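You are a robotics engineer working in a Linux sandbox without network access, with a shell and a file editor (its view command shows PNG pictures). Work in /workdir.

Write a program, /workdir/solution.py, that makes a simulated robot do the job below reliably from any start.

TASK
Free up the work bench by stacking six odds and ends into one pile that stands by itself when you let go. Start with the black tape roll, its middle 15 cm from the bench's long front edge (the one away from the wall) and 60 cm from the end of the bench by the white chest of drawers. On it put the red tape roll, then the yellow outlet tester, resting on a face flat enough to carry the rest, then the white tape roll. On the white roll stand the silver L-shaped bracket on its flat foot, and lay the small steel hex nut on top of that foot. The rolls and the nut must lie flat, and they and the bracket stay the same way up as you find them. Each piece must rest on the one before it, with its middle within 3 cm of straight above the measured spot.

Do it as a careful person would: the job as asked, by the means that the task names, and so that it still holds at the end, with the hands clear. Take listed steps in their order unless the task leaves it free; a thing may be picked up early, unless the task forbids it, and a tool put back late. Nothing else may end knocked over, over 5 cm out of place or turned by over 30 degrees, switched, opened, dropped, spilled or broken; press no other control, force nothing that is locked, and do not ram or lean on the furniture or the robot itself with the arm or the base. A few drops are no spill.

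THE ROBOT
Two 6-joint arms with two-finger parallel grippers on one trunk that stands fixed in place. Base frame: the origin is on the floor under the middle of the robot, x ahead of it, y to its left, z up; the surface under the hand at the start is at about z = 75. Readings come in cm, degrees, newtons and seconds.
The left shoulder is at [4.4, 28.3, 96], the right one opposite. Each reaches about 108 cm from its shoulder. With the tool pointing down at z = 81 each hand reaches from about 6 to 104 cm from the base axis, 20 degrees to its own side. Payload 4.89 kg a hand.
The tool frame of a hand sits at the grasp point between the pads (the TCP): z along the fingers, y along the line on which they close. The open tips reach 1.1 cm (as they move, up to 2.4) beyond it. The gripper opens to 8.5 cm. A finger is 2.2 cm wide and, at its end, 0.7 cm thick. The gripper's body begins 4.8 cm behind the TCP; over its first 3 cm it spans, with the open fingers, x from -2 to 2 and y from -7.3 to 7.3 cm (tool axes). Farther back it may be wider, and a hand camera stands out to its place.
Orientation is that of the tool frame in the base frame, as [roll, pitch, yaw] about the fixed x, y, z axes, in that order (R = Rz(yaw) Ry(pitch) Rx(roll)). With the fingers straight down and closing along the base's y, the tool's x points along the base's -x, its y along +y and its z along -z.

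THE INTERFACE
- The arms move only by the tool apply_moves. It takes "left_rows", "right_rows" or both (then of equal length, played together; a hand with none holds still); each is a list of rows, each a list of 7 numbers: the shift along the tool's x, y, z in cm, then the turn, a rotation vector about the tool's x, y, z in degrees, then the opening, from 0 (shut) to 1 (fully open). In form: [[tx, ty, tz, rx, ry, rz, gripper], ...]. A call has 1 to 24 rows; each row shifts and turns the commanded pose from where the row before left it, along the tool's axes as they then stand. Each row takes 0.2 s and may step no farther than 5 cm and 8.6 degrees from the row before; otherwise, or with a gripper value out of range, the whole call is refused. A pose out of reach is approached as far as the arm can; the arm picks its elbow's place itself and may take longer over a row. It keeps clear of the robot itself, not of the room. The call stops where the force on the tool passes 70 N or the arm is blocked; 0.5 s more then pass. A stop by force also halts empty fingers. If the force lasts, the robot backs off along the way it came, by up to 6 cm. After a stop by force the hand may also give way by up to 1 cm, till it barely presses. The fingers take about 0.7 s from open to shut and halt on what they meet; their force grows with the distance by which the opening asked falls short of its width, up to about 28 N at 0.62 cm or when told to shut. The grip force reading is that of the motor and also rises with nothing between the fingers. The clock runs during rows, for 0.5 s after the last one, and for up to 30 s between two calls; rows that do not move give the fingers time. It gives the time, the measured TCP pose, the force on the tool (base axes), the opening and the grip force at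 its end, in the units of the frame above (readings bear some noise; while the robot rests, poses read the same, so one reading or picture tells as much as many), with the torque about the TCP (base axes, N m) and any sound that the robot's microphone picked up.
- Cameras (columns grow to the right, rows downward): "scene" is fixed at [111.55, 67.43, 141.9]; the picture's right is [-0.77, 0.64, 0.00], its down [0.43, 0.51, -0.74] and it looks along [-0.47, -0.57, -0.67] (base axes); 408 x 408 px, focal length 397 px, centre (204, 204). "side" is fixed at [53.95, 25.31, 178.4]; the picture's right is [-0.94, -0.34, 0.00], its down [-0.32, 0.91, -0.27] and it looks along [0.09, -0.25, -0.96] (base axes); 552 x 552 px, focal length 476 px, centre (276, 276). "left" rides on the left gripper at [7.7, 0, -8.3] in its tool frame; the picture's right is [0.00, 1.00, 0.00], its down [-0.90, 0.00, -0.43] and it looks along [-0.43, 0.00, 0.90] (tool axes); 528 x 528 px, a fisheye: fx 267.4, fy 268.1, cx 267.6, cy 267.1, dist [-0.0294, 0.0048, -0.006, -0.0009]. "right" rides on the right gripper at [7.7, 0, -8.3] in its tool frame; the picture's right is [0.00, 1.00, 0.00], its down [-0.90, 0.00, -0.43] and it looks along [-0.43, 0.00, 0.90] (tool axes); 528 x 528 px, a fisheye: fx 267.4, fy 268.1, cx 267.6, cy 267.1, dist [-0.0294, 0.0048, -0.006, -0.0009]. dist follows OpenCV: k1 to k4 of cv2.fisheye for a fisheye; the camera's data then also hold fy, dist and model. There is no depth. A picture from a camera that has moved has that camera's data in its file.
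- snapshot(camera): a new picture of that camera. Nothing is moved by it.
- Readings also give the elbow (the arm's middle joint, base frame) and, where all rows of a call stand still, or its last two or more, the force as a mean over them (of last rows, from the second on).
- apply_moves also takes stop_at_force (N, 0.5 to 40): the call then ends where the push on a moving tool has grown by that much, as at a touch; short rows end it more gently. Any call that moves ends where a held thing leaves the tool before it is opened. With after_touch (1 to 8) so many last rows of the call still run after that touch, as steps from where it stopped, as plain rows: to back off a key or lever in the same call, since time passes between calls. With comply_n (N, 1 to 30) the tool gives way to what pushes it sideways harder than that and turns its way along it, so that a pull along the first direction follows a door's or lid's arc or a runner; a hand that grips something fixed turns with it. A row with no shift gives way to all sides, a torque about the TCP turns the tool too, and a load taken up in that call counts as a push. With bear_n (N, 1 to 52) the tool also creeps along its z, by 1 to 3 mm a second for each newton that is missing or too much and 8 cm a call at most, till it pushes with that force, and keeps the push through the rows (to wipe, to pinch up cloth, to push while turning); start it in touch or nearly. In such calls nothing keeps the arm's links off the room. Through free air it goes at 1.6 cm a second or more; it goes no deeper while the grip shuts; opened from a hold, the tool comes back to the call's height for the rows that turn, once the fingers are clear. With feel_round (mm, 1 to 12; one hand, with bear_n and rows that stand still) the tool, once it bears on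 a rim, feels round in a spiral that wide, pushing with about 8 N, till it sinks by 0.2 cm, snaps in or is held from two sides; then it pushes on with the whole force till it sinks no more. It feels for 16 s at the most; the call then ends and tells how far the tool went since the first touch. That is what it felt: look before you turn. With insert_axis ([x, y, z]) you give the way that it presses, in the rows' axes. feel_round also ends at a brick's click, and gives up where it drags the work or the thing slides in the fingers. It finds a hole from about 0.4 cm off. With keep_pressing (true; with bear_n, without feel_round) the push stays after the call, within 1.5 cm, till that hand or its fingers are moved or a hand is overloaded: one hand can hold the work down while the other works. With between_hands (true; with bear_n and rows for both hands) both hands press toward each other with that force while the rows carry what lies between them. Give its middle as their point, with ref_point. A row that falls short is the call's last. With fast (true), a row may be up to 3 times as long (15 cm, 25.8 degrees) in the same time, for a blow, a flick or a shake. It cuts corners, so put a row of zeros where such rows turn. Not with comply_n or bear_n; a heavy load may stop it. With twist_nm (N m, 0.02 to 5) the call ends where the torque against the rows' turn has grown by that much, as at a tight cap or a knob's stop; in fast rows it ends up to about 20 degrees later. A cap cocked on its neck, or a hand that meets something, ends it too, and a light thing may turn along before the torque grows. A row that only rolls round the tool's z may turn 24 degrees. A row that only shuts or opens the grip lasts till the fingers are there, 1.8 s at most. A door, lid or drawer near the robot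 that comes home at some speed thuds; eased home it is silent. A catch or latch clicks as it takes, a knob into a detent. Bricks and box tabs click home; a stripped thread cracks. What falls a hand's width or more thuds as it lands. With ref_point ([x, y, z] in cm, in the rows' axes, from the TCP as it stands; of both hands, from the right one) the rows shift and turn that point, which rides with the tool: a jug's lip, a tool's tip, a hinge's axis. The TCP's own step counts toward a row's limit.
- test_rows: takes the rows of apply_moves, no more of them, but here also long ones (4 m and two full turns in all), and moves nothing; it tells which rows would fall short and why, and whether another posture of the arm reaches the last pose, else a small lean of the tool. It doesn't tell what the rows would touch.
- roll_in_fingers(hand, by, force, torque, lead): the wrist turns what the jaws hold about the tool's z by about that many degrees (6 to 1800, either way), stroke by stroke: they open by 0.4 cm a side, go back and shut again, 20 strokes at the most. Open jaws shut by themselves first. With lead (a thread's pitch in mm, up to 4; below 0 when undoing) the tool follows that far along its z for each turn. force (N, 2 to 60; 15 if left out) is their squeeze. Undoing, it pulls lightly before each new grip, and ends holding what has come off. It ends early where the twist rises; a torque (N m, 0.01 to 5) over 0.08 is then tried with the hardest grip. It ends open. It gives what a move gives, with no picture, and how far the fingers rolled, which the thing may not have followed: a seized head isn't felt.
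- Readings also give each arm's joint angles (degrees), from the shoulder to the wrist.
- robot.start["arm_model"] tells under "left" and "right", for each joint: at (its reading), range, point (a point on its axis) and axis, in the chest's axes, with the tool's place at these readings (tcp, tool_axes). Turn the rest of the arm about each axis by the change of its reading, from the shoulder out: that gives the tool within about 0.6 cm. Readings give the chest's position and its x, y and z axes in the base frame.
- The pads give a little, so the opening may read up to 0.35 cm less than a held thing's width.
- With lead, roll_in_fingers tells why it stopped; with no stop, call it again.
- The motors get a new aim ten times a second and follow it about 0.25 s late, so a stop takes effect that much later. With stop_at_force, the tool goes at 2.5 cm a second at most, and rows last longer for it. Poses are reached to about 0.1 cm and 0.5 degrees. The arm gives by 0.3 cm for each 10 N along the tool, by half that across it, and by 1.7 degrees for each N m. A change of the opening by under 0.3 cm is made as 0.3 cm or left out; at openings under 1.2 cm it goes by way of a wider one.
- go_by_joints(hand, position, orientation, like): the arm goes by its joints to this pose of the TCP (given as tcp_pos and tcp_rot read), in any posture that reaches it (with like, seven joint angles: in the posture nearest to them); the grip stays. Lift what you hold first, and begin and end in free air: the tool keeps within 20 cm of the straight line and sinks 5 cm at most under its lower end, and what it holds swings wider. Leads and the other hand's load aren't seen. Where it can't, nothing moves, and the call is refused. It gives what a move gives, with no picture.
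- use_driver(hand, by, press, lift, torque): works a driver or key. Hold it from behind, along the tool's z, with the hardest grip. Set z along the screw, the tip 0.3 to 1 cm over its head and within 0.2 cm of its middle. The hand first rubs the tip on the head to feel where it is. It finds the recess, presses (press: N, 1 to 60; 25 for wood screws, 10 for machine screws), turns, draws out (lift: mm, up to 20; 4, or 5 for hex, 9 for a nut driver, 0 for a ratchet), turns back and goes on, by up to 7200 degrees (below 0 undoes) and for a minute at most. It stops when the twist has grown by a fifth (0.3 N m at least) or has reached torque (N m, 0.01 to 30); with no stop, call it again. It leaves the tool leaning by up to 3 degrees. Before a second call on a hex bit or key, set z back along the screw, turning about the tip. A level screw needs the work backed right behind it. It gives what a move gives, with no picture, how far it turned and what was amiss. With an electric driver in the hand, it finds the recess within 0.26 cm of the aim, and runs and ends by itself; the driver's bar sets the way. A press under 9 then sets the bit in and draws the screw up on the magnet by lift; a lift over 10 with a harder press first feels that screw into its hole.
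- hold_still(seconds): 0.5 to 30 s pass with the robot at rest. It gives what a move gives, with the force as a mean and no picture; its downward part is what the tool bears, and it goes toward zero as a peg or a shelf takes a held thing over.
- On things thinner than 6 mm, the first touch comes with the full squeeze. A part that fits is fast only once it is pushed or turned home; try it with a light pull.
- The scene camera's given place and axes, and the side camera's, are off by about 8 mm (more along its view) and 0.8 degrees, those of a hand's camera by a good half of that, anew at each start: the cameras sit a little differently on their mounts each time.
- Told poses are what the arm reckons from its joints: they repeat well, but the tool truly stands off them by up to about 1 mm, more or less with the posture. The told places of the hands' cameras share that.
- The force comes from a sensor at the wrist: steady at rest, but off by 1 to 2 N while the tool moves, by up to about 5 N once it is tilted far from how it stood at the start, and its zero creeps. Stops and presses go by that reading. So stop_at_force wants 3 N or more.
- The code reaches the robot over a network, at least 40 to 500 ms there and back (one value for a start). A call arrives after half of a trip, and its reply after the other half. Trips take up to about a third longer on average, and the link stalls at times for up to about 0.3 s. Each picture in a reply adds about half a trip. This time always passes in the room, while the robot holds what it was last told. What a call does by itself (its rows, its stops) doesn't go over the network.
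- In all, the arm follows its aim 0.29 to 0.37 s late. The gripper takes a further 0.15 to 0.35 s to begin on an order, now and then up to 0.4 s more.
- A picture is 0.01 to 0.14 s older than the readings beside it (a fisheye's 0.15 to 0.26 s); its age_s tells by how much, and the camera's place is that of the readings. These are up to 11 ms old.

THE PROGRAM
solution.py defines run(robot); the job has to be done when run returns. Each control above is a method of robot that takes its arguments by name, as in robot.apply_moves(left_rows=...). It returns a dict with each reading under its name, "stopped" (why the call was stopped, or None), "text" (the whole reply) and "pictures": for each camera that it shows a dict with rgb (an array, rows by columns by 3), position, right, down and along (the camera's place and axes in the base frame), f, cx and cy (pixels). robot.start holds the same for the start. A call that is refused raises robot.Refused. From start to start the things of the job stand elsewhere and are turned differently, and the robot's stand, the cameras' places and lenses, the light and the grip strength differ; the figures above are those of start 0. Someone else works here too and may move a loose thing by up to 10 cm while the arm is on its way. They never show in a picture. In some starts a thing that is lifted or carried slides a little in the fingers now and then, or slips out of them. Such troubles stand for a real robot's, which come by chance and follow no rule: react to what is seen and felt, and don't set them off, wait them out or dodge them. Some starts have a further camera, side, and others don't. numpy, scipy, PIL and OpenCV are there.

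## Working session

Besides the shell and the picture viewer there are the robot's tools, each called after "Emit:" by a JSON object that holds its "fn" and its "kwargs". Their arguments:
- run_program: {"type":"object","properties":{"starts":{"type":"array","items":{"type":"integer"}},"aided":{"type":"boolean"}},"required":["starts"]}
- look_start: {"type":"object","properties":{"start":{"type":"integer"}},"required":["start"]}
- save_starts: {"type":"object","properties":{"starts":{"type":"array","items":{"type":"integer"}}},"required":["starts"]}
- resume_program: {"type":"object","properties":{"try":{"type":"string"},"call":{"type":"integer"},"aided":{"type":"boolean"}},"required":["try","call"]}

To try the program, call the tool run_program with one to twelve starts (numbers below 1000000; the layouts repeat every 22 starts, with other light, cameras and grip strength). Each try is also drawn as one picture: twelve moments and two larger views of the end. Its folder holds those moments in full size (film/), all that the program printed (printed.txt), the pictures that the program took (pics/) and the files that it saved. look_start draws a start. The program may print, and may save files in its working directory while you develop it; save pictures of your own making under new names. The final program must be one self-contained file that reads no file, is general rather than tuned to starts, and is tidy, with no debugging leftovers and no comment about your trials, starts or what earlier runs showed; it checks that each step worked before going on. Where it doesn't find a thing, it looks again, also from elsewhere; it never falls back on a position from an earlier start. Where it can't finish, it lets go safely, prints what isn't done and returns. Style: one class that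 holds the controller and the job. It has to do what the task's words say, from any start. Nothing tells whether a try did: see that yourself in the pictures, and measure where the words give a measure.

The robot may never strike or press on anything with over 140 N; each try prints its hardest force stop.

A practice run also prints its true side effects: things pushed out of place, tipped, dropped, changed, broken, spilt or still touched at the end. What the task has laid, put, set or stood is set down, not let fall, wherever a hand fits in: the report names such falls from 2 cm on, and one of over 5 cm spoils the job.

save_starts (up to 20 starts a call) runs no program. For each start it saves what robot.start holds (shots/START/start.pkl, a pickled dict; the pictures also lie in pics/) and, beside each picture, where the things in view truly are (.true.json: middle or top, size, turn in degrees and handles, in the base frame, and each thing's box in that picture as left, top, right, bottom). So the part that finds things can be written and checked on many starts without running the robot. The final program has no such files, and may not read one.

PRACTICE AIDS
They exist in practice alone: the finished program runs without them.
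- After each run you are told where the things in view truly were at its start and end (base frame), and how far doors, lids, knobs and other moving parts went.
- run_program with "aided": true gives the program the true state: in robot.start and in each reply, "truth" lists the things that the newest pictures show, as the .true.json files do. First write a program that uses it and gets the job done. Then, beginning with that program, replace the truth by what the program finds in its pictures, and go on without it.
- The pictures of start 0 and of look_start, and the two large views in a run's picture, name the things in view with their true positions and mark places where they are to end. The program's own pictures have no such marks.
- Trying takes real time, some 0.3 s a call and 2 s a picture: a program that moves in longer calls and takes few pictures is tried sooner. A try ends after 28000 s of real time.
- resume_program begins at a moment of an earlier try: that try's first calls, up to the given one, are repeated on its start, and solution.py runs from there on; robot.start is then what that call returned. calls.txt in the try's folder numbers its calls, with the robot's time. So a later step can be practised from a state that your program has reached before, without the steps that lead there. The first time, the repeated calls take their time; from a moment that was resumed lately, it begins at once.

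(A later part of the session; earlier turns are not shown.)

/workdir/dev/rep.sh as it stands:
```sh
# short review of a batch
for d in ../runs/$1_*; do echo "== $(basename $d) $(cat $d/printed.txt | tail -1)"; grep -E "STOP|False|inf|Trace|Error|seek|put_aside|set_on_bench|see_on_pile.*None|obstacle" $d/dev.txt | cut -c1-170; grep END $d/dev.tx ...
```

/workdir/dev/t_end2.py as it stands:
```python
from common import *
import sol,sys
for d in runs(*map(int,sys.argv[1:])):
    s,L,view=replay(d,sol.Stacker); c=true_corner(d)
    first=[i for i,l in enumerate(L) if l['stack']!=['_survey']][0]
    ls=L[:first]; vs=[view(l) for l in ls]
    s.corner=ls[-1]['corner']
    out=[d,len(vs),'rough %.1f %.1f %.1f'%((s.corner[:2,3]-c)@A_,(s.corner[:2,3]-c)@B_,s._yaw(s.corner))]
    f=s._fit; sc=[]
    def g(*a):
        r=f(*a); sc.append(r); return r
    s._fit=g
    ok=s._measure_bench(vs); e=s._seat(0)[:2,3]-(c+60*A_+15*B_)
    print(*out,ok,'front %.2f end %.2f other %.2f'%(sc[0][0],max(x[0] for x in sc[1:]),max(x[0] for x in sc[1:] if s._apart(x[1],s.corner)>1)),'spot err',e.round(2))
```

Emit:
{"fn": "run_program", "kwargs": {"starts": [112,113,114,115,116,117,118,119,120,121,129,131]}}

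```text
start 112: the program ran to its end; ended at 282 s after 161 calls; force stops 0; side effects: none; picture: runs/008_start112/film.png
truly, at the start (base frame, cm): insulating tape middle [68.2, -24.1, 75.9], turned -34.0 degrees; bench top top [113.1, 12.7, 75.0], turned -135.0 degrees; insulating tape middle [61.9, -3.5, 75.9], turned 79.0 degrees; outlet tester middle [74.2, -10.5, 76.3], turned -135.0 degrees; insulating tape middle [57.1, -14.0, 75.9], turned 95.0 degrees; angle bracket middle [84.7, 25.6, 78.0], turned 79.0 degrees; nut middle [76.1, 24.2, 75.4], turned 56.0 degrees; dimmer knob middle [65.6, -39.1, 79.7], turned to 135.0 degrees (shut -135.0, open 135.0); power block switch middle [70.6, -34.0, 79.4], turned to -12.0 degrees (shut -12.0, open 12.0); reset button middle [74.0, -29.3, 79.2], slid to -0.0 (shut 0.0, open 0.3); plug-in lampholder middle [77.4, -27.2, 80.3], turned -135.0 degrees; test button middle [75.4, -30.7, 79.2], slid to -0.0 (shut 0.0, open 0.3); pliers middle [58.9, -37.6, 75.8], turned 43.0 degrees; cross screwdriver middle [72.1, -47.4, 76.5], turned -129.0 degrees; voltage pen middle [87.4, -30.8, 75.9], turned 54.0 degrees
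truly, at the end (base frame, cm): insulating tape middle [80.5, 8.4, 75.9], turned -17.0 degrees; bench top top [113.1, 12.7, 75.0], turned -135.0 degrees; insulating tape middle [80.5, 8.4, 77.8], turned 78.0 degrees; outlet tester middle [79.7, 8.4, 80.1], turned -90.0 degrees; insulating tape middle [80.4, 8.3, 82.4], turned 93.0 degrees; angle bracket middle [79.3, 8.8, 86.4], turned 169.0 degrees; nut middle [79.1, 8.8, 84.0], turned 49.0 degrees; dimmer knob middle [65.6, -39.1, 79.7], turned to 135.0 degrees (shut -135.0, open 135.0); pliers middle [58.9, -37.6, 75.8], turned 43.0 degrees; power block switch middle [70.6, -34.0, 79.4], turned to -12.0 degrees (shut -12.0, open 12.0); sponge middle [51.6, -68.6, 81.6]; cross screwdriver middle [72.1, -47.4, 76.5], turned -129.0 degrees; reset button middle [74.0, -29.3, 79.2], slid to -0.0 (shut 0.0, open 0.3); test button middle [75.4, -30.7, 79.2], slid to -0.0 (shut 0.0, open 0.3); plug-in lampholder middle [77.4, -27.2, 80.3], turned -135.0 degrees; glass cleaner trigger middle [70.0, -80.4, 102.5], turned to -0.0 degrees (shut 0.0, open 20.0)
truly, parts that move: dimmer knob turns from -135 (shut) to 135 (open) degrees: 135 at the start, 135 to 135 on the way, 135 at the end; power block switch turns from -12 (shut) to 12 (open) degrees: -12 at the start, -12 to -12 on the way, -12 at the end; reset button slides from 0 (shut) to 3 (open) mm: -0 at the start, -0 to -0 on the way, -0 at the end; test button slides from 0 (shut) to 3 (open) mm: -0 at the start, -0 to -0 on the way, -0 at the end; voltage pen button slides from 0 (shut) to 2 (open) mm: -0 at the start, -0 to -0 on the way, -0 at the end; fourth lampholder turns from -2 (shut) to 2 (open) degrees: 0 at the start, 0 to 0 on the way, 0 at the end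; third lampholder turns from -2 (shut) to 2 (open) degrees: 0 at the start, 0 to 0 on the way, 0 at the end; glass cleaner trigger turns from 0 (shut) to 20 (open) degrees: -0 at the start, -0 to -0 on the way, -0 at the end
All six pieces are stacked.

start 113: the program ran to its end; ended at 373 s after 219 calls; force stops 0; side effects: none; picture: runs/008_start113/film.png
truly, at the start (base frame, cm): insulating tape middle [65.7, -28.2, 75.9], turned 57.0 degrees; bench top top [109.6, 9.2, 75.0], turned -135.0 degrees; insulating tape middle [62.3, -2.9, 75.9], turned 15.0 degrees; outlet tester middle [70.7, -14.1, 76.3], turned -135.0 degrees; insulating tape middle [52.3, -12.6, 75.9], turned 62.0 degrees; angle bracket middle [98.9, 17.2, 78.0], turned 142.0 degrees; nut middle [95.0, 23.0, 75.4], turned -47.0 degrees; plug-in lampholder middle [73.9, -30.7, 80.3], turned -135.0 degrees; reset button middle [70.4, -32.8, 79.2], slid to -0.0 (shut 0.0, open 0.3); test button middle [71.8, -34.2, 79.2], slid to -0.0 (shut 0.0, open 0.3); power block switch middle [67.1, -37.6, 79.4], turned to -12.0 degrees (shut -12.0, open 12.0); dimmer knob middle [62.0, -42.6, 79.7], turned to 135.0 degrees (shut -135.0, open 135.0); voltage pen middle [83.9, -34.3, 75.9], turned 54.0 degrees; battery cap middle [88.2, -28.4, 75.9], turned 54.0 degrees; pliers middle [55.4, -41.1, 75.8], turned 43.0 degrees; cross screwdriver middle [68.6, -50.9, 76.5], turned -129.0 degrees
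truly, at the end (base frame, cm): insulating tape middle [77.0, 4.9, 75.9], turned 74.0 degrees; bench top top [109.6, 9.2, 75.0], turned -135.0 degrees; insulating tape middle [77.1, 4.9, 77.8], turned 14.0 degrees; outlet tester middle [76.3, 4.9, 80.1], turned -90.0 degrees; insulating tape middle [77.0, 4.9, 82.4], turned 67.0 degrees; angle bracket middle [75.8, 5.1, 86.4], turned -180.0 degrees; nut middle [75.8, 5.1, 84.0], turned -59.0 degrees; dimmer knob middle [62.0, -42.6, 79.7], turned to 135.0 degrees (shut -135.0, open 135.0); pliers middle [55.4, -41.1, 75.8], turned 43.0 degrees; power block switch middle [67.1, -37.6, 79.4], turned to -12.0 degrees (shut -12.0, open 12.0); reset button middle [70.4, -32.8, 79.2], slid to -0.0 (shut 0.0, open 0.3); test button middle [71.8, -34.2, 79.2], slid to -0.0 (shut 0.0, open 0.3); cross screwdriver middle [68.6, -50.9, 76.5], turned -129.0 degrees; plug-in lampholder middle [73.9, -30.7, 80.3], turned -135.0 degrees; sponge middle [48.1, -72.1, 81.6]
truly, parts that move: reset button slides from 0 (shut) to 3 (open) mm: -0 at the start, -0 to -0 on the way, -0 at the end; test button slides from 0 (shut) to 3 (open) mm: -0 at the start, -0 to -0 on the way, -0 at the end; power block switch turns from -12 (shut) to 12 (open) degrees: -12 at the start, -12 to -12 on the way, -12 at the end; dimmer knob turns from -135 (shut) to 135 (open) degrees: 135 at the start, 135 to 135 on the way, 135 at the end; voltage pen button slides from 0 (shut) to 2 (open) mm: -0 at the start, -0 to -0 on the way, -0 at the end; fourth lampholder turns from -2 (shut) to 2 (open) degrees: 0 at the start, 0 to 0 on the way, 0 at the end
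All six pieces are stacked.

start 114: the program ran to its end; ended at 282 s after 161 calls; force stops 0; side effects: none; picture: runs/008_start114/film.png
truly, at the start (base frame, cm): insulating tape middle [54.7, -25.7, 75.9], turned -42.0 degrees; bench top top [106.1, 5.7, 75.0], turned -135.0 degrees; insulating tape middle [55.2, -8.0, 75.9], turned 21.0 degrees; outlet tester middle [67.1, -17.6, 76.3], turned -135.0 degrees; insulating tape middle [50.3, -17.5, 75.9], turned 51.0 degrees; angle bracket middle [94.6, 10.2, 78.0], turned 174.0 degrees; nut middle [85.5, 25.8, 75.4], turned -51.0 degrees; plug-in lampholder middle [70.4, -34.3, 80.3], turned -135.0 degrees; reset button middle [66.9, -36.3, 79.2], slid to -0.0 (shut 0.0, open 0.3); power block switch middle [63.5, -41.1, 79.4], turned to -12.0 degrees (shut -12.0, open 12.0); test button middle [68.3, -37.7, 79.2], slid to -0.0 (shut 0.0, open 0.3); dimmer knob middle [58.5, -46.2, 79.7], turned to 135.0 degrees (shut -135.0, open 135.0); pliers middle [51.9, -44.7, 75.8], turned 43.0 degrees; voltage pen middle [80.3, -37.8, 75.9], turned 54.0 degrees; cross screwdriver middle [65.1, -54.4, 76.5], turned -129.0 degrees; battery cap middle [84.7, -31.9, 75.9], turned 54.0 degrees
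truly, at the end (base frame, cm): insulating tape middle [73.6, 1.5, 75.9], turned -27.0 degrees; bench top top [106.1, 5.7, 75.0], turned -135.0 degrees; insulating tape middle [73.6, 1.5, 77.8], turned 5.0 degrees; outlet tester middle [72.8, 1.7, 80.1], turned -100.0 degrees; insulating tape middle [73.4, 1.5, 82.4], turned 51.0 degrees; angle bracket middle [72.3, 1.5, 86.4], turned 171.0 degrees; nut middle [72.3, 1.4, 84.0], turned -69.0 degrees; dimmer knob middle [58.5, -46.2, 79.7], turned to 135.0 degrees (shut -135.0, open 135.0); pliers middle [51.9, -44.7, 75.8], turned 43.0 degrees; power block switch middle [63.5, -41.1, 79.4], turned to -12.0 degrees (shut -12.0, open 12.0); reset button middle [66.9, -36.3, 79.2], slid to -0.0 (shut 0.0, open 0.3); test button middle [68.3, -37.7, 79.2], slid to -0.0 (shut 0.0, open 0.3); plug-in lampholder middle [70.4, -34.3, 80.3], turned -135.0 degrees; cross screwdriver middle [65.1, -54.4, 76.5], turned -129.0 degrees; sponge middle [44.6, -75.7, 81.6]; voltage pen button middle [79.5, -39.0, 77.0], slid to -0.0 (shut 0.0, open 0.2)
truly, parts that move: reset button slides from 0 (shut) to 3 (open) mm: -0 at the start, -0 to -0 on the way, -0 at the end; power block switch turns from -12 (shut) to 12 (open) degrees: -12 at the start, -12 to -12 on the way, -12 at the end; test button slides from 0 (shut) to 3 (open) mm: -0 at the start, -0 to -0 on the way, -0 at the end; dimmer knob turns from -135 (shut) to 135 (open) degrees: 135 at the start, 135 to 135 on the way, 135 at the end; voltage pen button slides from 0 (shut) to 2 (open) mm: -0 at the start, -0 to -0 on the way, -0 at the end; fourth lampholder turns from -2 (shut) to 2 (open) degrees: 0 at the start, 0 to 0 on the way, 0 at the end
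All six pieces are stacked.

start 115: the program ran to its end; ended at 336 s after 192 calls; force stops 0; side effects: none; picture: runs/008_start115/film.png
truly, at the start (base frame, cm): insulating tape middle [55.4, -19.6, 75.9], turned -144.0 degrees; bench top top [109.6, 9.2, 75.0], turned -135.0 degrees; insulating tape middle [58.1, -4.2, 75.9], turned 13.0 degrees; outlet tester middle [70.7, -14.1, 76.3], turned -135.0 degrees; insulating tape middle [45.3, -12.7, 75.9], turned 18.0 degrees; angle bracket middle [87.8, 8.9, 78.0], turned -71.0 degrees; nut middle [90.5, 28.6, 75.4], turned 18.0 degrees; plug-in lampholder middle [73.9, -30.8, 80.3], turned -135.0 degrees; reset button middle [70.4, -32.8, 79.2], slid to -0.0 (shut 0.0, open 0.3); power block switch middle [67.1, -37.6, 79.4], turned to -12.0 degrees (shut -12.0, open 12.0); test button middle [71.8, -34.2, 79.2], slid to -0.0 (shut 0.0, open 0.3); dimmer knob middle [62.0, -42.6, 79.7], turned to 135.0 degrees (shut -135.0, open 135.0); pliers middle [55.4, -41.2, 75.8], turned 43.0 degrees
truly, at the end (base frame, cm): insulating tape middle [77.0, 5.0, 75.9], turned -145.0 degrees; bench top top [109.6, 9.2, 75.0], turned -135.0 degrees; insulating tape middle [77.1, 5.0, 77.8], turned 15.0 degrees; outlet tester middle [76.3, 5.0, 80.1], turned -90.0 degrees; insulating tape middle [77.0, 5.0, 82.4], turned 15.0 degrees; angle bracket middle [76.0, 4.9, 86.4], turned -179.0 degrees; nut middle [76.0, 4.9, 84.0], turned 1.0 degrees; dimmer knob middle [62.0, -42.6, 79.7], turned to 135.0 degrees (shut -135.0, open 135.0); pliers middle [55.4, -41.2, 75.8], turned 43.0 degrees; power block switch middle [67.1, -37.6, 79.4], turned to -12.0 degrees (shut -12.0, open 12.0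); reset button middle [70.4, -32.8, 79.2], slid to -0.0 (shut 0.0, open 0.3); test button middle [71.8, -34.2, 79.2], slid to -0.0 (shut 0.0, open 0.3); cross screwdriver middle [68.6, -50.9, 76.5], turned -129.0 degrees; plug-in lampholder middle [73.9, -30.8, 80.3], turned -135.0 degrees; sponge middle [48.1, -72.1, 81.6]
truly, parts that move: reset button slides from 0 (shut) to 3 (open) mm: -0 at the start, -0 to -0 on the way, -0 at the end; power block switch turns from -12 (shut) to 12 (open) degrees: -12 at the start, -12 to -12 on the way, -12 at the end; test button slides from 0 (shut) to 3 (open) mm: -0 at the start, -0 to -0 on the way, -0 at the end; dimmer knob turns from -135 (shut) to 135 (open) degrees: 135 at the start, 135 to 135 on the way, 135 at the end; voltage pen button slides from 0 (shut) to 2 (open) mm: -0 at the start, -0 to -0 on the way, -0 at the end; fourth lampholder turns from -2 (shut) to 2 (open) degrees: 0 at the start, 0 to 0 on the way, 0 at the end
All six pieces are stacked.

start 116: the program ran to its end; ended at 342 s after 151 calls; force stops 0; side effects: none; picture: runs/008_start116/film.png
truly, at the start (base frame, cm): insulating tape middle [61.0, -25.3, 75.9], turned 163.0 degrees; bench top top [109.6, 9.2, 75.0], turned -135.0 degrees; insulating tape middle [57.6, -6.4, 75.9], turned 155.0 degrees; outlet tester middle [70.7, -14.1, 76.3], turned -135.0 degrees; insulating tape middle [50.9, -16.7, 75.9], turned 136.0 degrees; angle bracket middle [85.3, 13.3, 78.0], turned 75.0 degrees; nut middle [74.8, 14.2, 75.4], turned 130.0 degrees; plug-in lampholder middle [73.9, -30.7, 80.3], turned -135.0 degrees; reset button middle [70.4, -32.8, 79.2], slid to -0.0 (shut 0.0, open 0.3); test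 button middle [71.8, -34.2, 79.2], slid to -0.0 (shut 0.0, open 0.3); power block switch middle [67.1, -37.6, 79.4], turned to -12.0 degrees (shut -12.0, open 12.0); dimmer knob middle [62.0, -42.6, 79.7], turned to 135.0 degrees (shut -135.0, open 135.0); voltage pen middle [83.9, -34.3, 75.9], turned 54.0 degrees; battery cap middle [88.2, -28.4, 75.9], turned 54.0 degrees; pliers middle [55.4, -41.1, 75.8], turned 43.0 degrees; cross screwdriver middle [68.6, -50.9, 76.5], turned -129.0 degrees
truly, at the end (base frame, cm): insulating tape middle [77.1, 5.0, 75.9], turned 163.0 degrees; bench top top [109.6, 9.2, 75.0], turned -135.0 degrees; insulating tape middle [77.2, 5.0, 77.8], turned 155.0 degrees; outlet tester middle [76.5, 5.0, 80.1], turned -90.0 degrees; insulating tape middle [77.1, 5.0, 82.4], turned 136.0 degrees; angle bracket middle [76.0, 5.4, 86.4], turned 170.0 degrees; nut middle [76.1, 5.5, 84.0], turned 168.0 degrees; dimmer knob middle [62.0, -42.6, 79.7], turned to 135.0 degrees (shut -135.0, open 135.0); pliers middle [55.4, -41.1, 75.8], turned 43.0 degrees; power block switch middle [67.1, -37.6, 79.4], turned to -12.0 degrees (shut -12.0, open 12.0); reset button middle [70.4, -32.8, 79.2], slid to -0.0 (shut 0.0, open 0.3); test button middle [71.8, -34.2, 79.2], slid to -0.0 (shut 0.0, open 0.3); cross screwdriver middle [68.6, -50.9, 76.5], turned -129.0 degrees; plug-in lampholder middle [73.9, -30.7, 80.3], turned -135.0 degrees; sponge middle [48.1, -72.1, 81.6]
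truly, parts that move: reset button slides from 0 (shut) to 3 (open) mm: -0 at the start, -0 to -0 on the way, -0 at the end; test button slides from 0 (shut) to 3 (open) mm: -0 at the start, -0 to -0 on the way, -0 at the end; power block switch turns from -12 (shut) to 12 (open) degrees: -12 at the start, -12 to -12 on the way, -12 at the end; dimmer knob turns from -135 (shut) to 135 (open) degrees: 135 at the start, 135 to 135 on the way, 135 at the end; voltage pen button slides from 0 (shut) to 2 (open) mm: -0 at the start, -0 to -0 on the way, -0 at the end; fourth lampholder turns from -2 (shut) to 2 (open) degrees: 0 at the start, 0 to 0 on the way, 0 at the end; third lampholder turns from -2 (shut) to 2 (open) degrees: 0 at the start, 0 to 0 on the way, 0 at the end
All six pieces are stacked.

start 117: the program ran to its end; ended at 278 s after 151 calls; force stops 0; side effects: none; picture: runs/008_start117/film.png
truly, at the start (base frame, cm): insulating tape middle [59.8, -23.5, 75.9], turned 68.0 degrees; bench top top [109.6, 9.2, 75.0], turned -135.0 degrees; insulating tape middle [59.0, -0.8, 75.9], turned 40.0 degrees; outlet tester middle [70.7, -14.1, 76.3], turned -135.0 degrees; insulating tape middle [49.2, -10.9, 75.9], turned -70.0 degrees; angle bracket middle [81.3, 13.5, 78.0], turned -53.0 degrees; nut middle [92.8, 9.7, 75.4], turned 110.0 degrees; plug-in lampholder middle [73.9, -30.7, 80.3], turned -135.0 degrees; reset button middle [70.4, -32.8, 79.2], slid to -0.0 (shut 0.0, open 0.3); test button middle [71.8, -34.2, 79.2], slid to -0.0 (shut 0.0, open 0.3); power block switch middle [67.1, -37.6, 79.4], turned to -12.0 degrees (shut -12.0, open 12.0); dimmer knob middle [62.0, -42.6, 79.7], turned to 135.0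 degrees (shut -135.0, open 135.0); pliers middle [55.4, -41.1, 75.8], turned 43.0 degrees; voltage pen middle [83.9, -34.3, 75.9], turned 54.0 degrees; battery cap middle [88.2, -28.4, 75.9], turned 54.0 degrees; cross screwdriver middle [68.6, -50.9, 76.5], turned -129.0 degrees
truly, at the end (base frame, cm): insulating tape middle [77.0, 4.9, 75.9], turned 67.0 degrees; bench top top [109.6, 9.2, 75.0], turned -135.0 degrees; insulating tape middle [77.1, 4.8, 77.8], turned 41.0 degrees; outlet tester middle [76.3, 4.8, 80.1], turned -90.0 degrees; insulating tape middle [76.9, 4.7, 82.4], turned -71.0 degrees; angle bracket middle [76.0, 4.7, 86.4], turned -170.0 degrees; nut middle [76.0, 4.7, 84.0], turned 130.0 degrees; dimmer knob middle [62.0, -42.6, 79.7], turned to 135.0 degrees (shut -135.0, open 135.0); pliers middle [55.4, -41.1, 75.8], turned 43.0 degrees; power block switch middle [67.1, -37.6, 79.4], turned to -12.0 degrees (shut -12.0, open 12.0); reset button middle [70.4, -32.8, 79.2], slid to -0.0 (shut 0.0, open 0.3); test button middle [71.8, -34.2, 79.2], slid to -0.0 (shut 0.0, open 0.3); cross screwdriver middle [68.6, -50.9, 76.5], turned -129.0 degrees; plug-in lampholder middle [73.9, -30.7, 80.3], turned -135.0 degrees; sponge middle [48.1, -72.1, 81.6]
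truly, parts that move: reset button slides from 0 (shut) to 3 (open) mm: -0 at the start, -0 to -0 on the way, -0 at the end; test button slides from 0 (shut) to 3 (open) mm: -0 at the start, -0 to -0 on the way, -0 at the end; power block switch turns from -12 (shut) to 12 (open) degrees: -12 at the start, -12 to -12 on the way, -12 at the end; dimmer knob turns from -135 (shut) to 135 (open) degrees: 135 at the start, 135 to 135 on the way, 135 at the end; voltage pen button slides from 0 (shut) to 2 (open) mm: -0 at the start, -0 to -0 on the way, -0 at the end; fourth lampholder turns from -2 (shut) to 2 (open) degrees: 0 at the start, 0 to 0 on the way, 0 at the end; third lampholder turns from -2 (shut) to 2 (open) degrees: 0 at the start, 0 to 0 on the way, 0 at the end
All six pieces are stacked.

start 118: the program ran to its end; ended at 288 s after 151 calls; force stops 0; side effects: none; picture: runs/008_start118/film.png
truly, at the start (base frame, cm): insulating tape middle [63.8, -17.1, 75.9], turned -123.0 degrees; bench top top [116.7, 9.2, 75.0], turned -135.0 degrees; insulating tape middle [66.3, -0.1, 75.9], turned 80.0 degrees; outlet tester middle [77.7, -14.1, 76.3], turned -135.0 degrees; insulating tape middle [57.1, -9.1, 75.9], turned 158.0 degrees; angle bracket middle [100.9, 35.0, 78.0], turned -39.0 degrees; nut middle [90.2, 23.8, 75.4], turned 156.0 degrees; dimmer knob middle [69.1, -42.6, 79.7], turned to 135.0 degrees (shut -135.0, open 135.0); power block switch middle [74.1, -37.6, 79.4], turned to -12.0 degrees (shut -12.0, open 12.0); pliers middle [62.5, -41.2, 75.8], turned 43.0 degrees; reset button middle [77.5, -32.8, 79.2], slid to -0.0 (shut 0.0, open 0.3); plug-in lampholder middle [81.0, -30.8, 80.3], turned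 -135.0 degrees; test button middle [78.9, -34.2, 79.2], slid to -0.0 (shut 0.0, open 0.3); cross screwdriver middle [75.7, -50.9, 76.5], turned -129.0 degrees
truly, at the end (base frame, cm): insulating tape middle [84.1, 5.0, 75.9], turned -122.0 degrees; bench top top [116.7, 9.2, 75.0], turned -135.0 degrees; insulating tape middle [84.1, 5.0, 77.8], turned 79.0 degrees; outlet tester middle [83.3, 5.0, 80.1], turned -90.0 degrees; insulating tape middle [84.0, 4.9, 82.4], turned 158.0 degrees; angle bracket middle [82.7, 4.7, 86.4], turned -170.0 degrees; nut middle [82.7, 4.7, 84.0], turned -169.0 degrees; pliers middle [62.5, -41.2, 75.8], turned 43.0 degrees; dimmer knob middle [69.1, -42.6, 79.7], turned to 135.0 degrees (shut -135.0, open 135.0); power block switch middle [74.1, -37.6, 79.4], turned to -12.0 degrees (shut -12.0, open 12.0); sponge middle [55.2, -72.1, 81.6]; reset button middle [77.5, -32.8, 79.2], slid to -0.0 (shut 0.0, open 0.3); test button middle [78.9, -34.2, 79.2], slid to -0.0 (shut 0.0, open 0.3); cross screwdriver middle [75.7, -50.9, 76.5], turned -129.0 degrees; plug-in lampholder middle [81.0, -30.8, 80.3], turned -135.0 degrees
truly, parts that move: dimmer knob turns from -135 (shut) to 135 (open) degrees: 135 at the start, 135 to 135 on the way, 135 at the end; power block switch turns from -12 (shut) to 12 (open) degrees: -12 at the start, -12 to -12 on the way, -12 at the end; reset button slides from 0 (shut) to 3 (open) mm: -0 at the start, -0 to -0 on the way, -0 at the end; test button slides from 0 (shut) to 3 (open) mm: -0 at the start, -0 to -0 on the way, -0 at the end; voltage pen button slides from 0 (shut) to 2 (open) mm: -0 at the start, -0 to -0 on the way, -0 at the end; fourth lampholder turns from -2 (shut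) to 2 (open) degrees: 0 at the start, 0 to 0 on the way, 0 at the end
All six pieces are stacked.

start 119: the program ran to its end; ended at 279 s after 151 calls; force stops 0; side effects: none; picture: runs/008_start119/film.png
truly, at the start (base frame, cm): insulating tape middle [59.2, -13.4, 75.9], turned 118.0 degrees; bench top top [109.6, 16.3, 75.0], turned -135.0 degrees; insulating tape middle [54.6, 2.0, 75.9], turned 39.0 degrees; outlet tester middle [70.7, -7.0, 76.3], turned -135.0 degrees; insulating tape middle [49.5, -5.6, 75.9], turned -135.0 degrees; angle bracket middle [102.1, 29.6, 78.0], turned -167.0 degrees; nut middle [89.9, 25.9, 75.4], turned 40.0 degrees; plug-in lampholder middle [73.9, -23.7, 80.3], turned -135.0 degrees; reset button middle [70.4, -25.7, 79.2], slid to -0.0 (shut 0.0, open 0.3); test button middle [71.8, -27.1, 79.2], slid to -0.0 (shut 0.0, open 0.3); power block switch middle [67.1, -30.5, 79.4], turned to -12.0 degrees (shut -12.0, open 12.0); dimmer knob middle [62.0, -35.6, 79.7], turned to 135.0 degrees (shut -135.0, open 135.0); pliers middle [55.4, -34.1, 75.8], turned 43.0 degrees; voltage pen middle [83.8, -27.2, 75.9], turned 54.0 degrees; battery cap middle [88.2, -21.3, 75.9], turned 54.0 degrees; cross screwdriver middle [68.6, -43.8, 76.5], turned -129.0 degrees
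truly, at the end (base frame, cm): insulating tape middle [77.0, 12.0, 75.9], turned 119.0 degrees; bench top top [109.6, 16.3, 75.0], turned -135.0 degrees; insulating tape middle [77.0, 12.0, 77.8], turned 40.0 degrees; outlet tester middle [76.4, 12.0, 80.1], turned -90.0 degrees; insulating tape middle [77.0, 12.0, 82.4], turned -135.0 degrees; angle bracket middle [75.9, 12.0, 86.4], turned 180.0 degrees; nut middle [75.9, 12.0, 84.0], turned 60.0 degrees; dimmer knob middle [62.0, -35.6, 79.7], turned to 135.0 degrees (shut -135.0, open 135.0); pliers middle [55.4, -34.1, 75.8], turned 43.0 degrees; sponge middle [48.1, -65.0, 81.6]; power block switch middle [67.1, -30.5, 79.4], turned to -12.0 degrees (shut -12.0, open 12.0); cross screwdriver middle [68.6, -43.8, 76.5], turned -129.0 degrees; test button middle [71.8, -27.1, 79.2], slid to -0.0 (shut 0.0, open 0.3); glass cleaner trigger middle [66.5, -76.9, 102.5], turned to -0.0 degrees (shut 0.0, open 20.0); plug-in lampholder middle [73.9, -23.7, 80.3], turned -135.0 degrees; glass cleaner middle [64.4, -79.9, 93.5], turned -125.0 degrees
truly, parts that move: reset button slides from 0 (shut) to 3 (open) mm: -0 at the start, -0 to -0 on the way, -0 at the end; test button slides from 0 (shut) to 3 (open) mm: -0 at the start, -0 to -0 on the way, -0 at the end; power block switch turns from -12 (shut) to 12 (open) degrees: -12 at the start, -12 to -12 on the way, -12 at the end; dimmer knob turns from -135 (shut) to 135 (open) degrees: 135 at the start, 135 to 135 on the way, 135 at the end; voltage pen button slides from 0 (shut) to 2 (open) mm: -0 at the start, -0 to -0 on the way, -0 at the end; glass cleaner trigger turns from 0 (shut) to 20 (open) degrees: -0 at the start, -0 to -0 on the way, -0 at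 the end; fourth lampholder turns from -2 (shut) to 2 (open) degrees: 0 at the start, 0 to 0 on the way, 0 at the end
All six pieces are stacked.

start 120: the program ran to its end; ended at 266 s after 153 calls; force stops 0; side effects: none; picture: runs/008_start120/film.png
truly, at the start (base frame, cm): insulating tape middle [58.0, -21.2, 75.9], turned 65.0 degrees; bench top top [106.1, 12.7, 75.0], turned -135.0 degrees; insulating tape middle [53.4, -2.9, 75.9], turned 122.0 degrees; outlet tester middle [67.1, -10.6, 76.3], turned -135.0 degrees; insulating tape middle [46.9, -11.0, 75.9], turned 124.0 degrees; angle bracket middle [67.9, 16.3, 78.0], turned 35.0 degrees; nut middle [81.3, 35.4, 75.4], turned 160.0 degrees; plug-in lampholder middle [70.4, -27.2, 80.3], turned -135.0 degrees; reset button middle [66.9, -29.3, 79.2], slid to -0.0 (shut 0.0, open 0.3); test button middle [68.3, -30.7, 79.2], slid to -0.0 (shut 0.0, open 0.3); power block switch middle [63.5, -34.1, 79.4], turned to -12.0 degrees (shut -12.0, open 12.0); voltage pen middle [80.3, -30.8, 75.9], turned 54.0 degrees; battery cap middle [84.7, -24.8, 75.9], turned 54.0 degrees; dimmer knob middle [58.5, -39.1, 79.7], turned to 135.0 degrees (shut -135.0, open 135.0); chrome cover plate middle [82.7, -44.5, 76.0], turned -135.0 degrees; cross screwdriver middle [65.1, -47.4, 76.5], turned -129.0 degrees
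truly, at the end (base frame, cm): insulating tape middle [73.5, 8.5, 75.9], turned 95.0 degrees; bench top top [106.1, 12.7, 75.0], turned -135.0 degrees; insulating tape middle [73.6, 8.6, 77.8], turned 122.0 degrees; outlet tester middle [72.8, 8.6, 80.1], turned -90.0 degrees; insulating tape middle [73.4, 8.6, 82.4], turned 124.0 degrees; angle bracket middle [74.7, 8.5, 86.4], turned 0.0 degrees; nut middle [74.8, 8.4, 84.0], turned -179.0 degrees; dimmer knob middle [58.5, -39.1, 79.7], turned to 135.0 degrees (shut -135.0, open 135.0); pliers middle [51.9, -37.6, 75.8], turned 43.0 degrees; power block switch middle [63.5, -34.1, 79.4], turned to -12.0 degrees (shut -12.0, open 12.0); cross screwdriver middle [65.1, -47.4, 76.5], turned -129.0 degrees; reset button middle [66.9, -29.3, 79.2], slid to -0.0 (shut 0.0, open 0.3); test button middle [68.3, -30.7, 79.2], slid to -0.0 (shut 0.0, open 0.3); sponge middle [44.5, -68.6, 81.6]; plug-in lampholder middle [70.4, -27.2, 80.3], turned -135.0 degrees; glass cleaner trigger middle [62.9, -80.4, 102.5], turned to -0.0 degrees (shut 0.0, open 20.0)
truly, parts that move: reset button slides from 0 (shut) to 3 (open) mm: -0 at the start, -0 to -0 on the way, -0 at the end; test button slides from 0 (shut) to 3 (open) mm: -0 at the start, -0 to -0 on the way, -0 at the end; power block switch turns from -12 (shut) to 12 (open) degrees: -12 at the start, -12 to -12 on the way, -12 at the end; dimmer knob turns from -135 (shut) to 135 (open) degrees: 135 at the start, 135 to 135 on the way, 135 at the end; voltage pen button slides from 0 (shut) to 2 (open) mm: -0 at the start, -0 to -0 on the way, -0 at the end; glass cleaner trigger turns from 0 (shut) to 20 (open) degrees: -0 at the start, -0 to -0 on the way, -0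 at the end; fourth lampholder turns from -2 (shut) to 2 (open) degrees: 0 at the start, 0 to 0 on the way, 0 at the end
All six pieces are stacked.

start 121: the program ran to its end; ended at 396 s after 175 calls; force stops 0; side effects: none; picture: runs/008_start121/film.png
truly, at the start (base frame, cm): insulating tape middle [55.8, -20.2, 75.9], turned -88.0 degrees; bench top top [109.6, 9.2, 75.0], turned -135.0 degrees; insulating tape middle [58.2, -1.3, 75.9], turned 24.0 degrees; outlet tester middle [70.7, -14.1, 76.3], turned -135.0 degrees; insulating tape middle [47.7, -11.0, 75.9], turned 102.0 degrees; angle bracket middle [99.3, 20.9, 78.0], turned 105.0 degrees; nut middle [91.9, 5.2, 75.4], turned 87.0 degrees; reset button middle [70.4, -32.8, 79.2], slid to -0.0 (shut 0.0, open 0.3); power block switch middle [67.1, -37.6, 79.4], turned to -12.0 degrees (shut -12.0, open 12.0); plug-in lampholder middle [73.9, -30.8, 80.3], turned -135.0 degrees; dimmer knob middle [62.0, -42.6, 79.7], turned to 135.0 degrees (shut -135.0, open 135.0); test button middle [71.8, -34.2, 79.2], slid to -0.0 (shut 0.0, open 0.3); pliers middle [55.4, -41.2, 75.8], turned 43.0 degrees; cross screwdriver middle [68.6, -50.9, 76.5], turned -129.0 degrees; voltage pen middle [83.8, -34.3, 75.9], turned 54.0 degrees; battery cap middle [88.2, -28.4, 75.9], turned 54.0 degrees
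truly, at the end (base frame, cm): insulating tape middle [77.0, 5.1, 75.9], turned -89.0 degrees; bench top top [109.6, 9.2, 75.0], turned -135.0 degrees; insulating tape middle [77.0, 5.1, 77.8], turned 16.0 degrees; outlet tester middle [76.2, 5.1, 80.1], turned -90.0 degrees; insulating tape middle [76.9, 5.1, 82.4], turned 102.0 degrees; angle bracket middle [76.0, 4.7, 86.4], turned 180.0 degrees; nut middle [76.0, 4.8, 84.0], turned 119.0 degrees; dimmer knob middle [62.0, -42.6, 79.7], turned to 135.0 degrees (shut -135.0, open 135.0); pliers middle [55.4, -41.2, 75.8], turned 43.0 degrees; power block switch middle [67.1, -37.6, 79.4], turned to -12.0 degrees (shut -12.0, open 12.0); reset button middle [70.4, -32.8, 79.2], slid to -0.0 (shut 0.0, open 0.3); test button middle [71.8, -34.2, 79.2], slid to -0.0 (shut 0.0, open 0.3); cross screwdriver middle [68.6, -50.9, 76.5], turned -129.0 degrees; plug-in lampholder middle [73.9, -30.8, 80.3], turned -135.0 degrees; sponge middle [48.1, -72.1, 81.6]
truly, parts that move: reset button slides from 0 (shut) to 3 (open) mm: -0 at the start, -0 to -0 on the way, -0 at the end; power block switch turns from -12 (shut) to 12 (open) degrees: -12 at the start, -12 to -12 on the way, -12 at the end; dimmer knob turns from -135 (shut) to 135 (open) degrees: 135 at the start, 135 to 135 on the way, 135 at the end; test button slides from 0 (shut) to 3 (open) mm: -0 at the start, -0 to -0 on the way, -0 at the end; voltage pen button slides from 0 (shut) to 2 (open) mm: -0 at the start, -0 to -0 on the way, -0 at the end; fourth lampholder turns from -2 (shut) to 2 (open) degrees: 0 at the start, 0 to 0 on the way, 0 at the end; third lampholder turns from -2 (shut) to 2 (open) degrees: 0 at the start, 0 to 0 on the way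, 0 at the end
All six pieces are stacked.

start 129: the program ran to its end; ended at 405 s after 211 calls; force stops 0; side effects: none; picture: runs/008_start129/film.png
truly, at the start (base frame, cm): insulating tape middle [57.0, -20.2, 75.9], turned -35.0 degrees; bench top top [106.1, 12.7, 75.0], turned -135.0 degrees; insulating tape middle [54.2, -4.4, 75.9], turned 136.0 degrees; outlet tester middle [67.1, -10.6, 76.3], turned -135.0 degrees; insulating tape middle [46.0, -9.2, 75.9], turned -135.0 degrees; angle bracket middle [104.1, 32.5, 78.0], turned -122.0 degrees; nut middle [85.3, 33.2, 75.4], turned 35.0 degrees; plug-in lampholder middle [70.4, -27.2, 80.3], turned -135.0 degrees; reset button middle [66.9, -29.3, 79.2], slid to -0.0 (shut 0.0, open 0.3); power block switch middle [63.5, -34.1, 79.4], turned to -12.0 degrees (shut -12.0, open 12.0); test button middle [68.3, -30.7, 79.2], slid to -0.0 (shut 0.0, open 0.3); dimmer knob middle [58.5, -39.1, 79.7], turned to 135.0 degrees (shut -135.0, open 135.0); pliers middle [51.9, -37.6, 75.8], turned 43.0 degrees; voltage pen middle [80.3, -30.8, 75.9], turned 54.0 degrees
truly, at the end (base frame, cm): insulating tape middle [73.6, 8.5, 75.9], turned -55.0 degrees; bench top top [106.1, 12.7, 75.0], turned -135.0 degrees; insulating tape middle [73.4, 8.6, 77.8], turned 135.0 degrees; outlet tester middle [72.8, 8.6, 80.1], turned -90.0 degrees; insulating tape middle [73.3, 8.5, 82.4], turned -135.0 degrees; angle bracket middle [72.4, 8.7, 86.4], turned 180.0 degrees; nut middle [72.4, 8.6, 84.0], turned 61.0 degrees; dimmer knob middle [58.5, -39.1, 79.7], turned to 135.0 degrees (shut -135.0, open 135.0); pliers middle [51.9, -37.6, 75.8], turned 43.0 degrees; power block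 switch middle [63.5, -34.1, 79.4], turned to -12.0 degrees (shut -12.0, open 12.0); cross screwdriver middle [65.1, -47.4, 76.5], turned -129.0 degrees; reset button middle [66.9, -29.3, 79.2], slid to -0.0 (shut 0.0, open 0.3); test button middle [68.3, -30.7, 79.2], slid to -0.0 (shut 0.0, open 0.3); sponge middle [44.5, -68.6, 81.6]; plug-in lampholder middle [70.4, -27.2, 80.3], turned -135.0 degrees; glass cleaner trigger middle [62.9, -80.4, 102.5], turned to -0.0 degrees (shut 0.0, open 20.0)
truly, parts that move: reset button slides from 0 (shut) to 3 (open) mm: -0 at the start, -0 to -0 on the way, -0 at the end; power block switch turns from -12 (shut) to 12 (open) degrees: -12 at the start, -12 to -12 on the way, -12 at the end; test button slides from 0 (shut) to 3 (open) mm: -0 at the start, -0 to -0 on the way, -0 at the end; dimmer knob turns from -135 (shut) to 135 (open) degrees: 135 at the start, 135 to 135 on the way, 135 at the end; voltage pen button slides from 0 (shut) to 2 (open) mm: -0 at the start, -0 to -0 on the way, -0 at the end; glass cleaner trigger turns from 0 (shut) to 20 (open) degrees: -0 at the start, -0 to -0 on the way, -0 at the end; fourth lampholder turns from -2 (shut) to 2 (open) degrees: 0 at the start, 0 to 0 on the way, 0 at the end; third lampholder turns from -2 (shut) to 2 (open) degrees: 0 at the start, 0 to 0 on the way, 0 at the end
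All six pieces are stacked.

start 131: the program ran to its end; ended at 346 s after 162 calls; force stops 0; side effects: none; picture: runs/008_start131/film.png
truly, at the start (base frame, cm): insulating tape middle [55.6, -23.5, 75.9], turned -96.0 degrees; bench top top [106.1, 5.7, 75.0], turned -135.0 degrees; insulating tape middle [56.9, -5.4, 75.9], turned -152.0 degrees; outlet tester middle [67.1, -17.6, 76.3], turned -135.0 degrees; insulating tape middle [45.0, -13.2, 75.9], turned 66.0 degrees; angle bracket middle [89.0, 2.1, 78.0], turned -138.0 degrees; nut middle [78.4, -6.7, 75.4], turned 93.0 degrees; plug-in lampholder middle [70.4, -34.3, 80.3], turned -135.0 degrees; reset button middle [66.9, -36.3, 79.2], slid to -0.0 (shut 0.0, open 0.3); test button middle [68.3, -37.7, 79.2], slid to -0.0 (shut 0.0, open 0.3); power block switch middle [63.5, -41.1, 79.4], turned to -12.0 degrees (shut -12.0, open 12.0); dimmer knob middle [58.5, -46.2, 79.7], turned to 135.0 degrees (shut -135.0, open 135.0); voltage pen middle [80.3, -37.8, 75.9], turned 54.0 degrees; pliers middle [51.9, -44.7, 75.8], turned 43.0 degrees; cross screwdriver middle [65.1, -54.4, 76.5], turned -129.0 degrees; battery cap middle [84.7, -31.9, 75.9], turned 54.0 degrees
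truly, at the end (base frame, cm): insulating tape middle [73.6, 1.4, 75.9], turned -96.0 degrees; bench top top [106.1, 5.7, 75.0], turned -135.0 degrees; insulating tape middle [73.5, 1.4, 77.8], turned -152.0 degrees; outlet tester middle [72.6, 1.6, 80.1], turned -100.0 degrees; insulating tape middle [73.2, 1.4, 82.4], turned 66.0 degrees; angle bracket middle [72.1, 1.5, 86.4], turned 170.0 degrees; nut middle [72.1, 1.6, 84.0], turned 110.0 degrees; dimmer knob middle [58.5, -46.2, 79.7], turned to 135.0 degrees (shut -135.0, open 135.0); pliers middle [51.9, -44.7, 75.8], turned 43.0 degrees; power block switch middle [63.5, -41.1, 79.4], turned to -12.0 degrees (shut -12.0, open 12.0); reset button middle [66.9, -36.3, 79.2], slid to -0.0 (shut 0.0, open 0.3); test button middle [68.3, -37.7, 79.2], slid to -0.0 (shut 0.0, open 0.3); plug-in lampholder middle [70.4, -34.3, 80.3], turned -135.0 degrees; cross screwdriver middle [65.1, -54.4, 76.5], turned -129.0 degrees; sponge middle [44.6, -75.7, 81.6]; voltage pen button middle [79.5, -39.0, 77.0], slid to -0.0 (shut 0.0, open 0.2)
truly, parts that move: reset button slides from 0 (shut) to 3 (open) mm: -0 at the start, -0 to -0 on the way, -0 at the end; test button slides from 0 (shut) to 3 (open) mm: -0 at the start, -0 to -0 on the way, -0 at the end; power block switch turns from -12 (shut) to 12 (open) degrees: -12 at the start, -12 to -12 on the way, -12 at the end; dimmer knob turns from -135 (shut) to 135 (open) degrees: 135 at the start, 135 to 135 on the way, 135 at the end; voltage pen button slides from 0 (shut) to 2 (open) mm: -0 at the start, -0 to -0 on the way, -0 at the end; fourth lampholder turns from -2 (shut) to 2 (open) degrees: 0 at the start, 0 to 0 on the way, 0 at the end; third lampholder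 turns from -2 (shut) to 2 (open) degrees: 0 at the start, 0 to 0 on the way, 0 at the end
All six pieces are stacked.
```

```bash
cd /workdir/dev && sh rep.sh 008; python3 t_end2.py 8 | cut -c1-120
```

```text
== 008_start112 All six pieces are stacked.
237   confirm nut (V) -> False q=0.35 <75.98 24.11 75.00 y51 l0.0> 
237  take {nut left w1.6 y300 t0} -> False [76.08, 24.16, 86.51, -11.0, 0.1] w=8.53 g=0.1 F=[0.3, -0.5, 0.1] 
249 seek nut -> None {'nut': '<76.00 24.13 75.00 y49 l0.0>'} 
END 281.5 ALL {'nut': 1} {} {once}
== 008_start113 All six pieces are stacked.
   STOP ['_move', '_carry'] stopped in row 21 (right hand): the held thing left the tool; the commanded pose is now the measured [-0.1, 0.0, -0.1]
90  carry <76.95 5.04 75.00 y75 l0.0> -> False [76.95, 4.88, 79.02, -0.2, 0.1] w=5.04 g=0.0 F=[-0.1, 0.0, -0.1] 
99  see_on_pile black roll (V,V) -> None q=0.05 <76.90 5.33 75.00 y75 l1.1> 
106  see_on_pile black roll (V,V,V,V) -> None q=0.06 <77.56 5.51 75.06 y76 l16.8> 
115  seek black roll -> None {'black roll': '<74.92 0.04 75.00 y45 l0.0>'} 
119   confirm black roll (V) -> False q=0.08 <75.89 0.18 75.00 y45 l0.0> 
122  take {black roll right w6.2 y345 t0} -> False [74.97, 0.11, 88.06, 29.9, -0.1] w=7.92 g=0.1 F=[0.0, 0.3, 0.0] 
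128  see_on_pile black roll (V,V) -> None q=0.08 <74.27 3.35 75.11 y45 l3.5> 
135  see_on_pile black roll (V,V,V,V) -> None q=0.08 <73.58 4.01 74.79 y45 l5.4> 
144  seek black roll -> None {'black roll': '<69.31 -0.51 75.00 y45 l0.0>'} 
   STOP ['_move', '_carry'] stopped in row 6 (right hand): the held thing left the tool; the commanded pose is now the measured  [0.0, 0.1, 0.0]
242  carry <68.46 -1.31 75.00 y45 l0.0> [52.32, -12.3, 75.0] -> False [58.89, -7.97, 79.04, 14.8, -0.1] w=5.04 g=0.1 F=[0.0, 0.1, 0.0] 
251 seek white roll -> None {'white roll': '<58.19 -8.32 75.00 y45 l0.0>'} 
   STOP ['_move', '_carry'] stopped in row 10 (right hand): the held thing left the tool; the commanded pose is now the measured [-0.5, 0.1, 1.9]
263  carry <68.46 -1.31 75.00 y45 l0.0> [58.21, -8.11, 75.0] -> False [68.49, -1.52, 79.06, 30.2, -0.1] w=4.81 g=0.4 F=[-0.5, 0.1, 1.9] 
273 seek white roll -> None {'white roll': '<67.96 -1.75 75.00 y45 l0.0>'} 
END 373.4 ALL {'black roll': 1} {} {once}
== 008_start114 All six pieces are stacked.
110   confirm red roll (V) -> False q=0.11 <56.33 -7.73 75.00 y45 l0.0> 
113  take {red roll right w6.2 y330 t0} -> False [55.26, -8.01, 88.11, 14.7, -0.2] w=7.92 g=0.0 F=[0.1, 0.2, -0.2] 
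119 seek red roll -> None {'red roll': '<50.34 -9.19 75.00 y45 l0.0>'} 
END 282.4 ALL {'red roll': 1} {} {once}
== 008_start115 All six pieces are stacked.
   STOP ['_move', '_carry'] stopped in row 6 (right hand): the held thing left the tool; the commanded pose is now the measured  [-0.3, 0.3, 0.1]
118  carry <68.60 2.17 75.00 y45 l0.0> [58.29, -4.32, 75.0] -> False [65.16, 0.07, 78.73, 30.2, -0.4] w=4.99 g=0.0 F=[-0.3, 0.3, 0.1] 
128 seek red roll -> None {'red roll': '<59.69 -3.47 75.00 y45 l0.0>'} 
193   confirm white roll (V) -> False q=0.12 <46.02 -13.33 75.00 y45 l0.0> 
197  take {white roll right w6.2 y345 t0} -> False [45.37, -12.74, 88.05, 30.0, 0.2] w=7.92 g=0.0 F=[-0.2, -0.3, -0.3] 
203 seek white roll -> None {'white roll': '<44.11 -19.53 75.00 y45 l0.0>'} 
264  set_on_bench -> None  
269 seek bracket -> None {'bracket': '<86.28 9.30 75.00 y-179 l0.0>'} 
END 335.8 ALL {'white roll': 1} {'bracket': 1} {once}
== 008_start116 All six pieces are stacked.
END 341.8 ALL {} {} {once}
== 008_start117 All six pieces are stacked.
END 278.4 ALL {} {} {once}
== 008_start118 All six pieces are stacked.
END 288.1 ALL {} {} {once}
== 008_start119 All six pieces are stacked.
END 279.0 ALL {} {} {once}
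== 008_start120 All six pieces are stacked.
END 266.0 ALL {} {} {once}
== 008_start121 All six pieces are stacked.
136   confirm red roll (V) -> False q=0.09 <58.97 -1.15 75.00 y45 l0.0> 
141  take {red roll right w6.2 y345 t0} -> False [58.29, -1.3, 88.08, 30.2, -0.2] w=7.92 g=0.1 F=[0.2, 0.4, 0.0] 
148 seek red roll -> None {'red roll': '<55.66 -6.96 75.00 y45 l0.0>'} 
207  carry <75.72 -4.82 75.00 y180 l0.0> [71.34, -14.53, 75.0] -> False [75.69, -4.8, 80.24, 0.0, 0.2] w=2.11 g=4.4 F=[0.2, 2.3, 6.0] 
219 seek tester -> None {'tester': '<75.30 -5.55 75.00 y180 l0.0>'} 
END 395.4 ALL {'red roll': 1} {} {once}
== 008_start129 All six pieces are stacked.
87   confirm black roll (V) -> False q=0.08 <57.79 -20.40 75.00 y45 l0.0> 
91  take {black roll right w6.2 y330 t0} -> False [56.94, -20.23, 88.15, 15.1, 0.3] w=7.92 g=0.0 F=[-0.5, -0.2, 0.6] 
98 seek black roll -> None {'black roll': '<56.27 -13.04 75.00 y45 l0.0>'} 
152  set_on_bench -> None  
159 seek red roll -> None {'red roll': '<65.00 5.59 75.00 y45 l0.0>'} 
   STOP ['_move', '_carry'] stopped in row 9 (right hand): the held thing left the tool; the commanded pose is now the measured  [1.0, -0.6, 1.4]
215  carry <71.99 -1.47 75.00 y180 l0.0> [67.42, -11.19, 75.0] -> False [71.89, -1.38, 80.08, -0.2, -0.3] w=1.99 g=0.3 F=[1.0, -0.6, 1.4] 
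225 seek tester -> None {'tester': '<71.79 -2.78 75.00 y177 l0.0>'} 
324  set_on_bench -> None  
331 seek bracket -> None {'bracket': '<80.95 14.37 75.00 y180 l0.0>'} 
END 404.5 ALL {'black roll': 1} {'red roll': 1, 'bracket': 1} {once}
== 008_start131 All six pieces are stacked.
169   confirm tester (V) -> False q=0.09 <67.78 -17.28 75.00 y136 l0.0> 
174  take {tester right w3.2 y180 t0} -> False [67.63, -18.33, 88.8, -45.5, 0.1] w=5.4 g=0.1 F=[0.3, 0.0, -1.1] 
180 seek tester -> None {'tester': '<71.46 -11.31 75.00 y127 l0.0>'} 
END 345.8 ALL {'tester': 1} {} {once}
008_start112 14 rough -1.5 0.4 45.0 True front 0.79 end 0.72 other 0.04 spot err [-0.14 -0.01]
008_start113 14 rough -0.0 -0.4 45.0 True front 0.79 end 0.69 other 0.05 spot err [-0.12  0.08]
008_start114 14 rough -0.1 0.4 45.0 True front 0.83 end 0.65 other 0.06 spot err [-0.08 -0.04]
008_start115 14 rough 1.0 0.4 45.0 True front 0.82 end 0.68 other 0.07 spot err [0.02 0.04]
008_start116 14 rough -0.0 0.0 45.0 True front 0.81 end 0.70 other 0.07 spot err [-0.12  0.11]
008_start117 14 rough -0.0 0.0 45.0 True front 0.82 end 0.70 other 0.19 spot err [0.02 0.04]
008_start118 14 rough -0.0 1.0 45.0 True front 0.81 end 0.71 other 0.07 spot err [-0.15 -0.12]
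008_start119 14 rough -7.0 -0.2 45.0 True front 0.81 end 0.65 other 0.14 spot err [-0.11  0.04]
008_start120 14 rough -3.0 -1.0 45.0 True front 0.83 end 0.65 other 0.13 spot err [-0.15 -0.01]
008_start121 14 rough 0.5 0.4 45.0 True front 0.81 end 0.69 other 0.07 spot err [0.06 0.12]
008_start129 14 rough -3.5 -0.2 45.0 True front 0.79 end 0.68 other 0.15 spot err [-0.16 -0.03]
008_start131 14 rough -0.1 0.0 45.0 True front 0.83 end 0.69 other 0.08 spot err [-0.05 -0.08]
```

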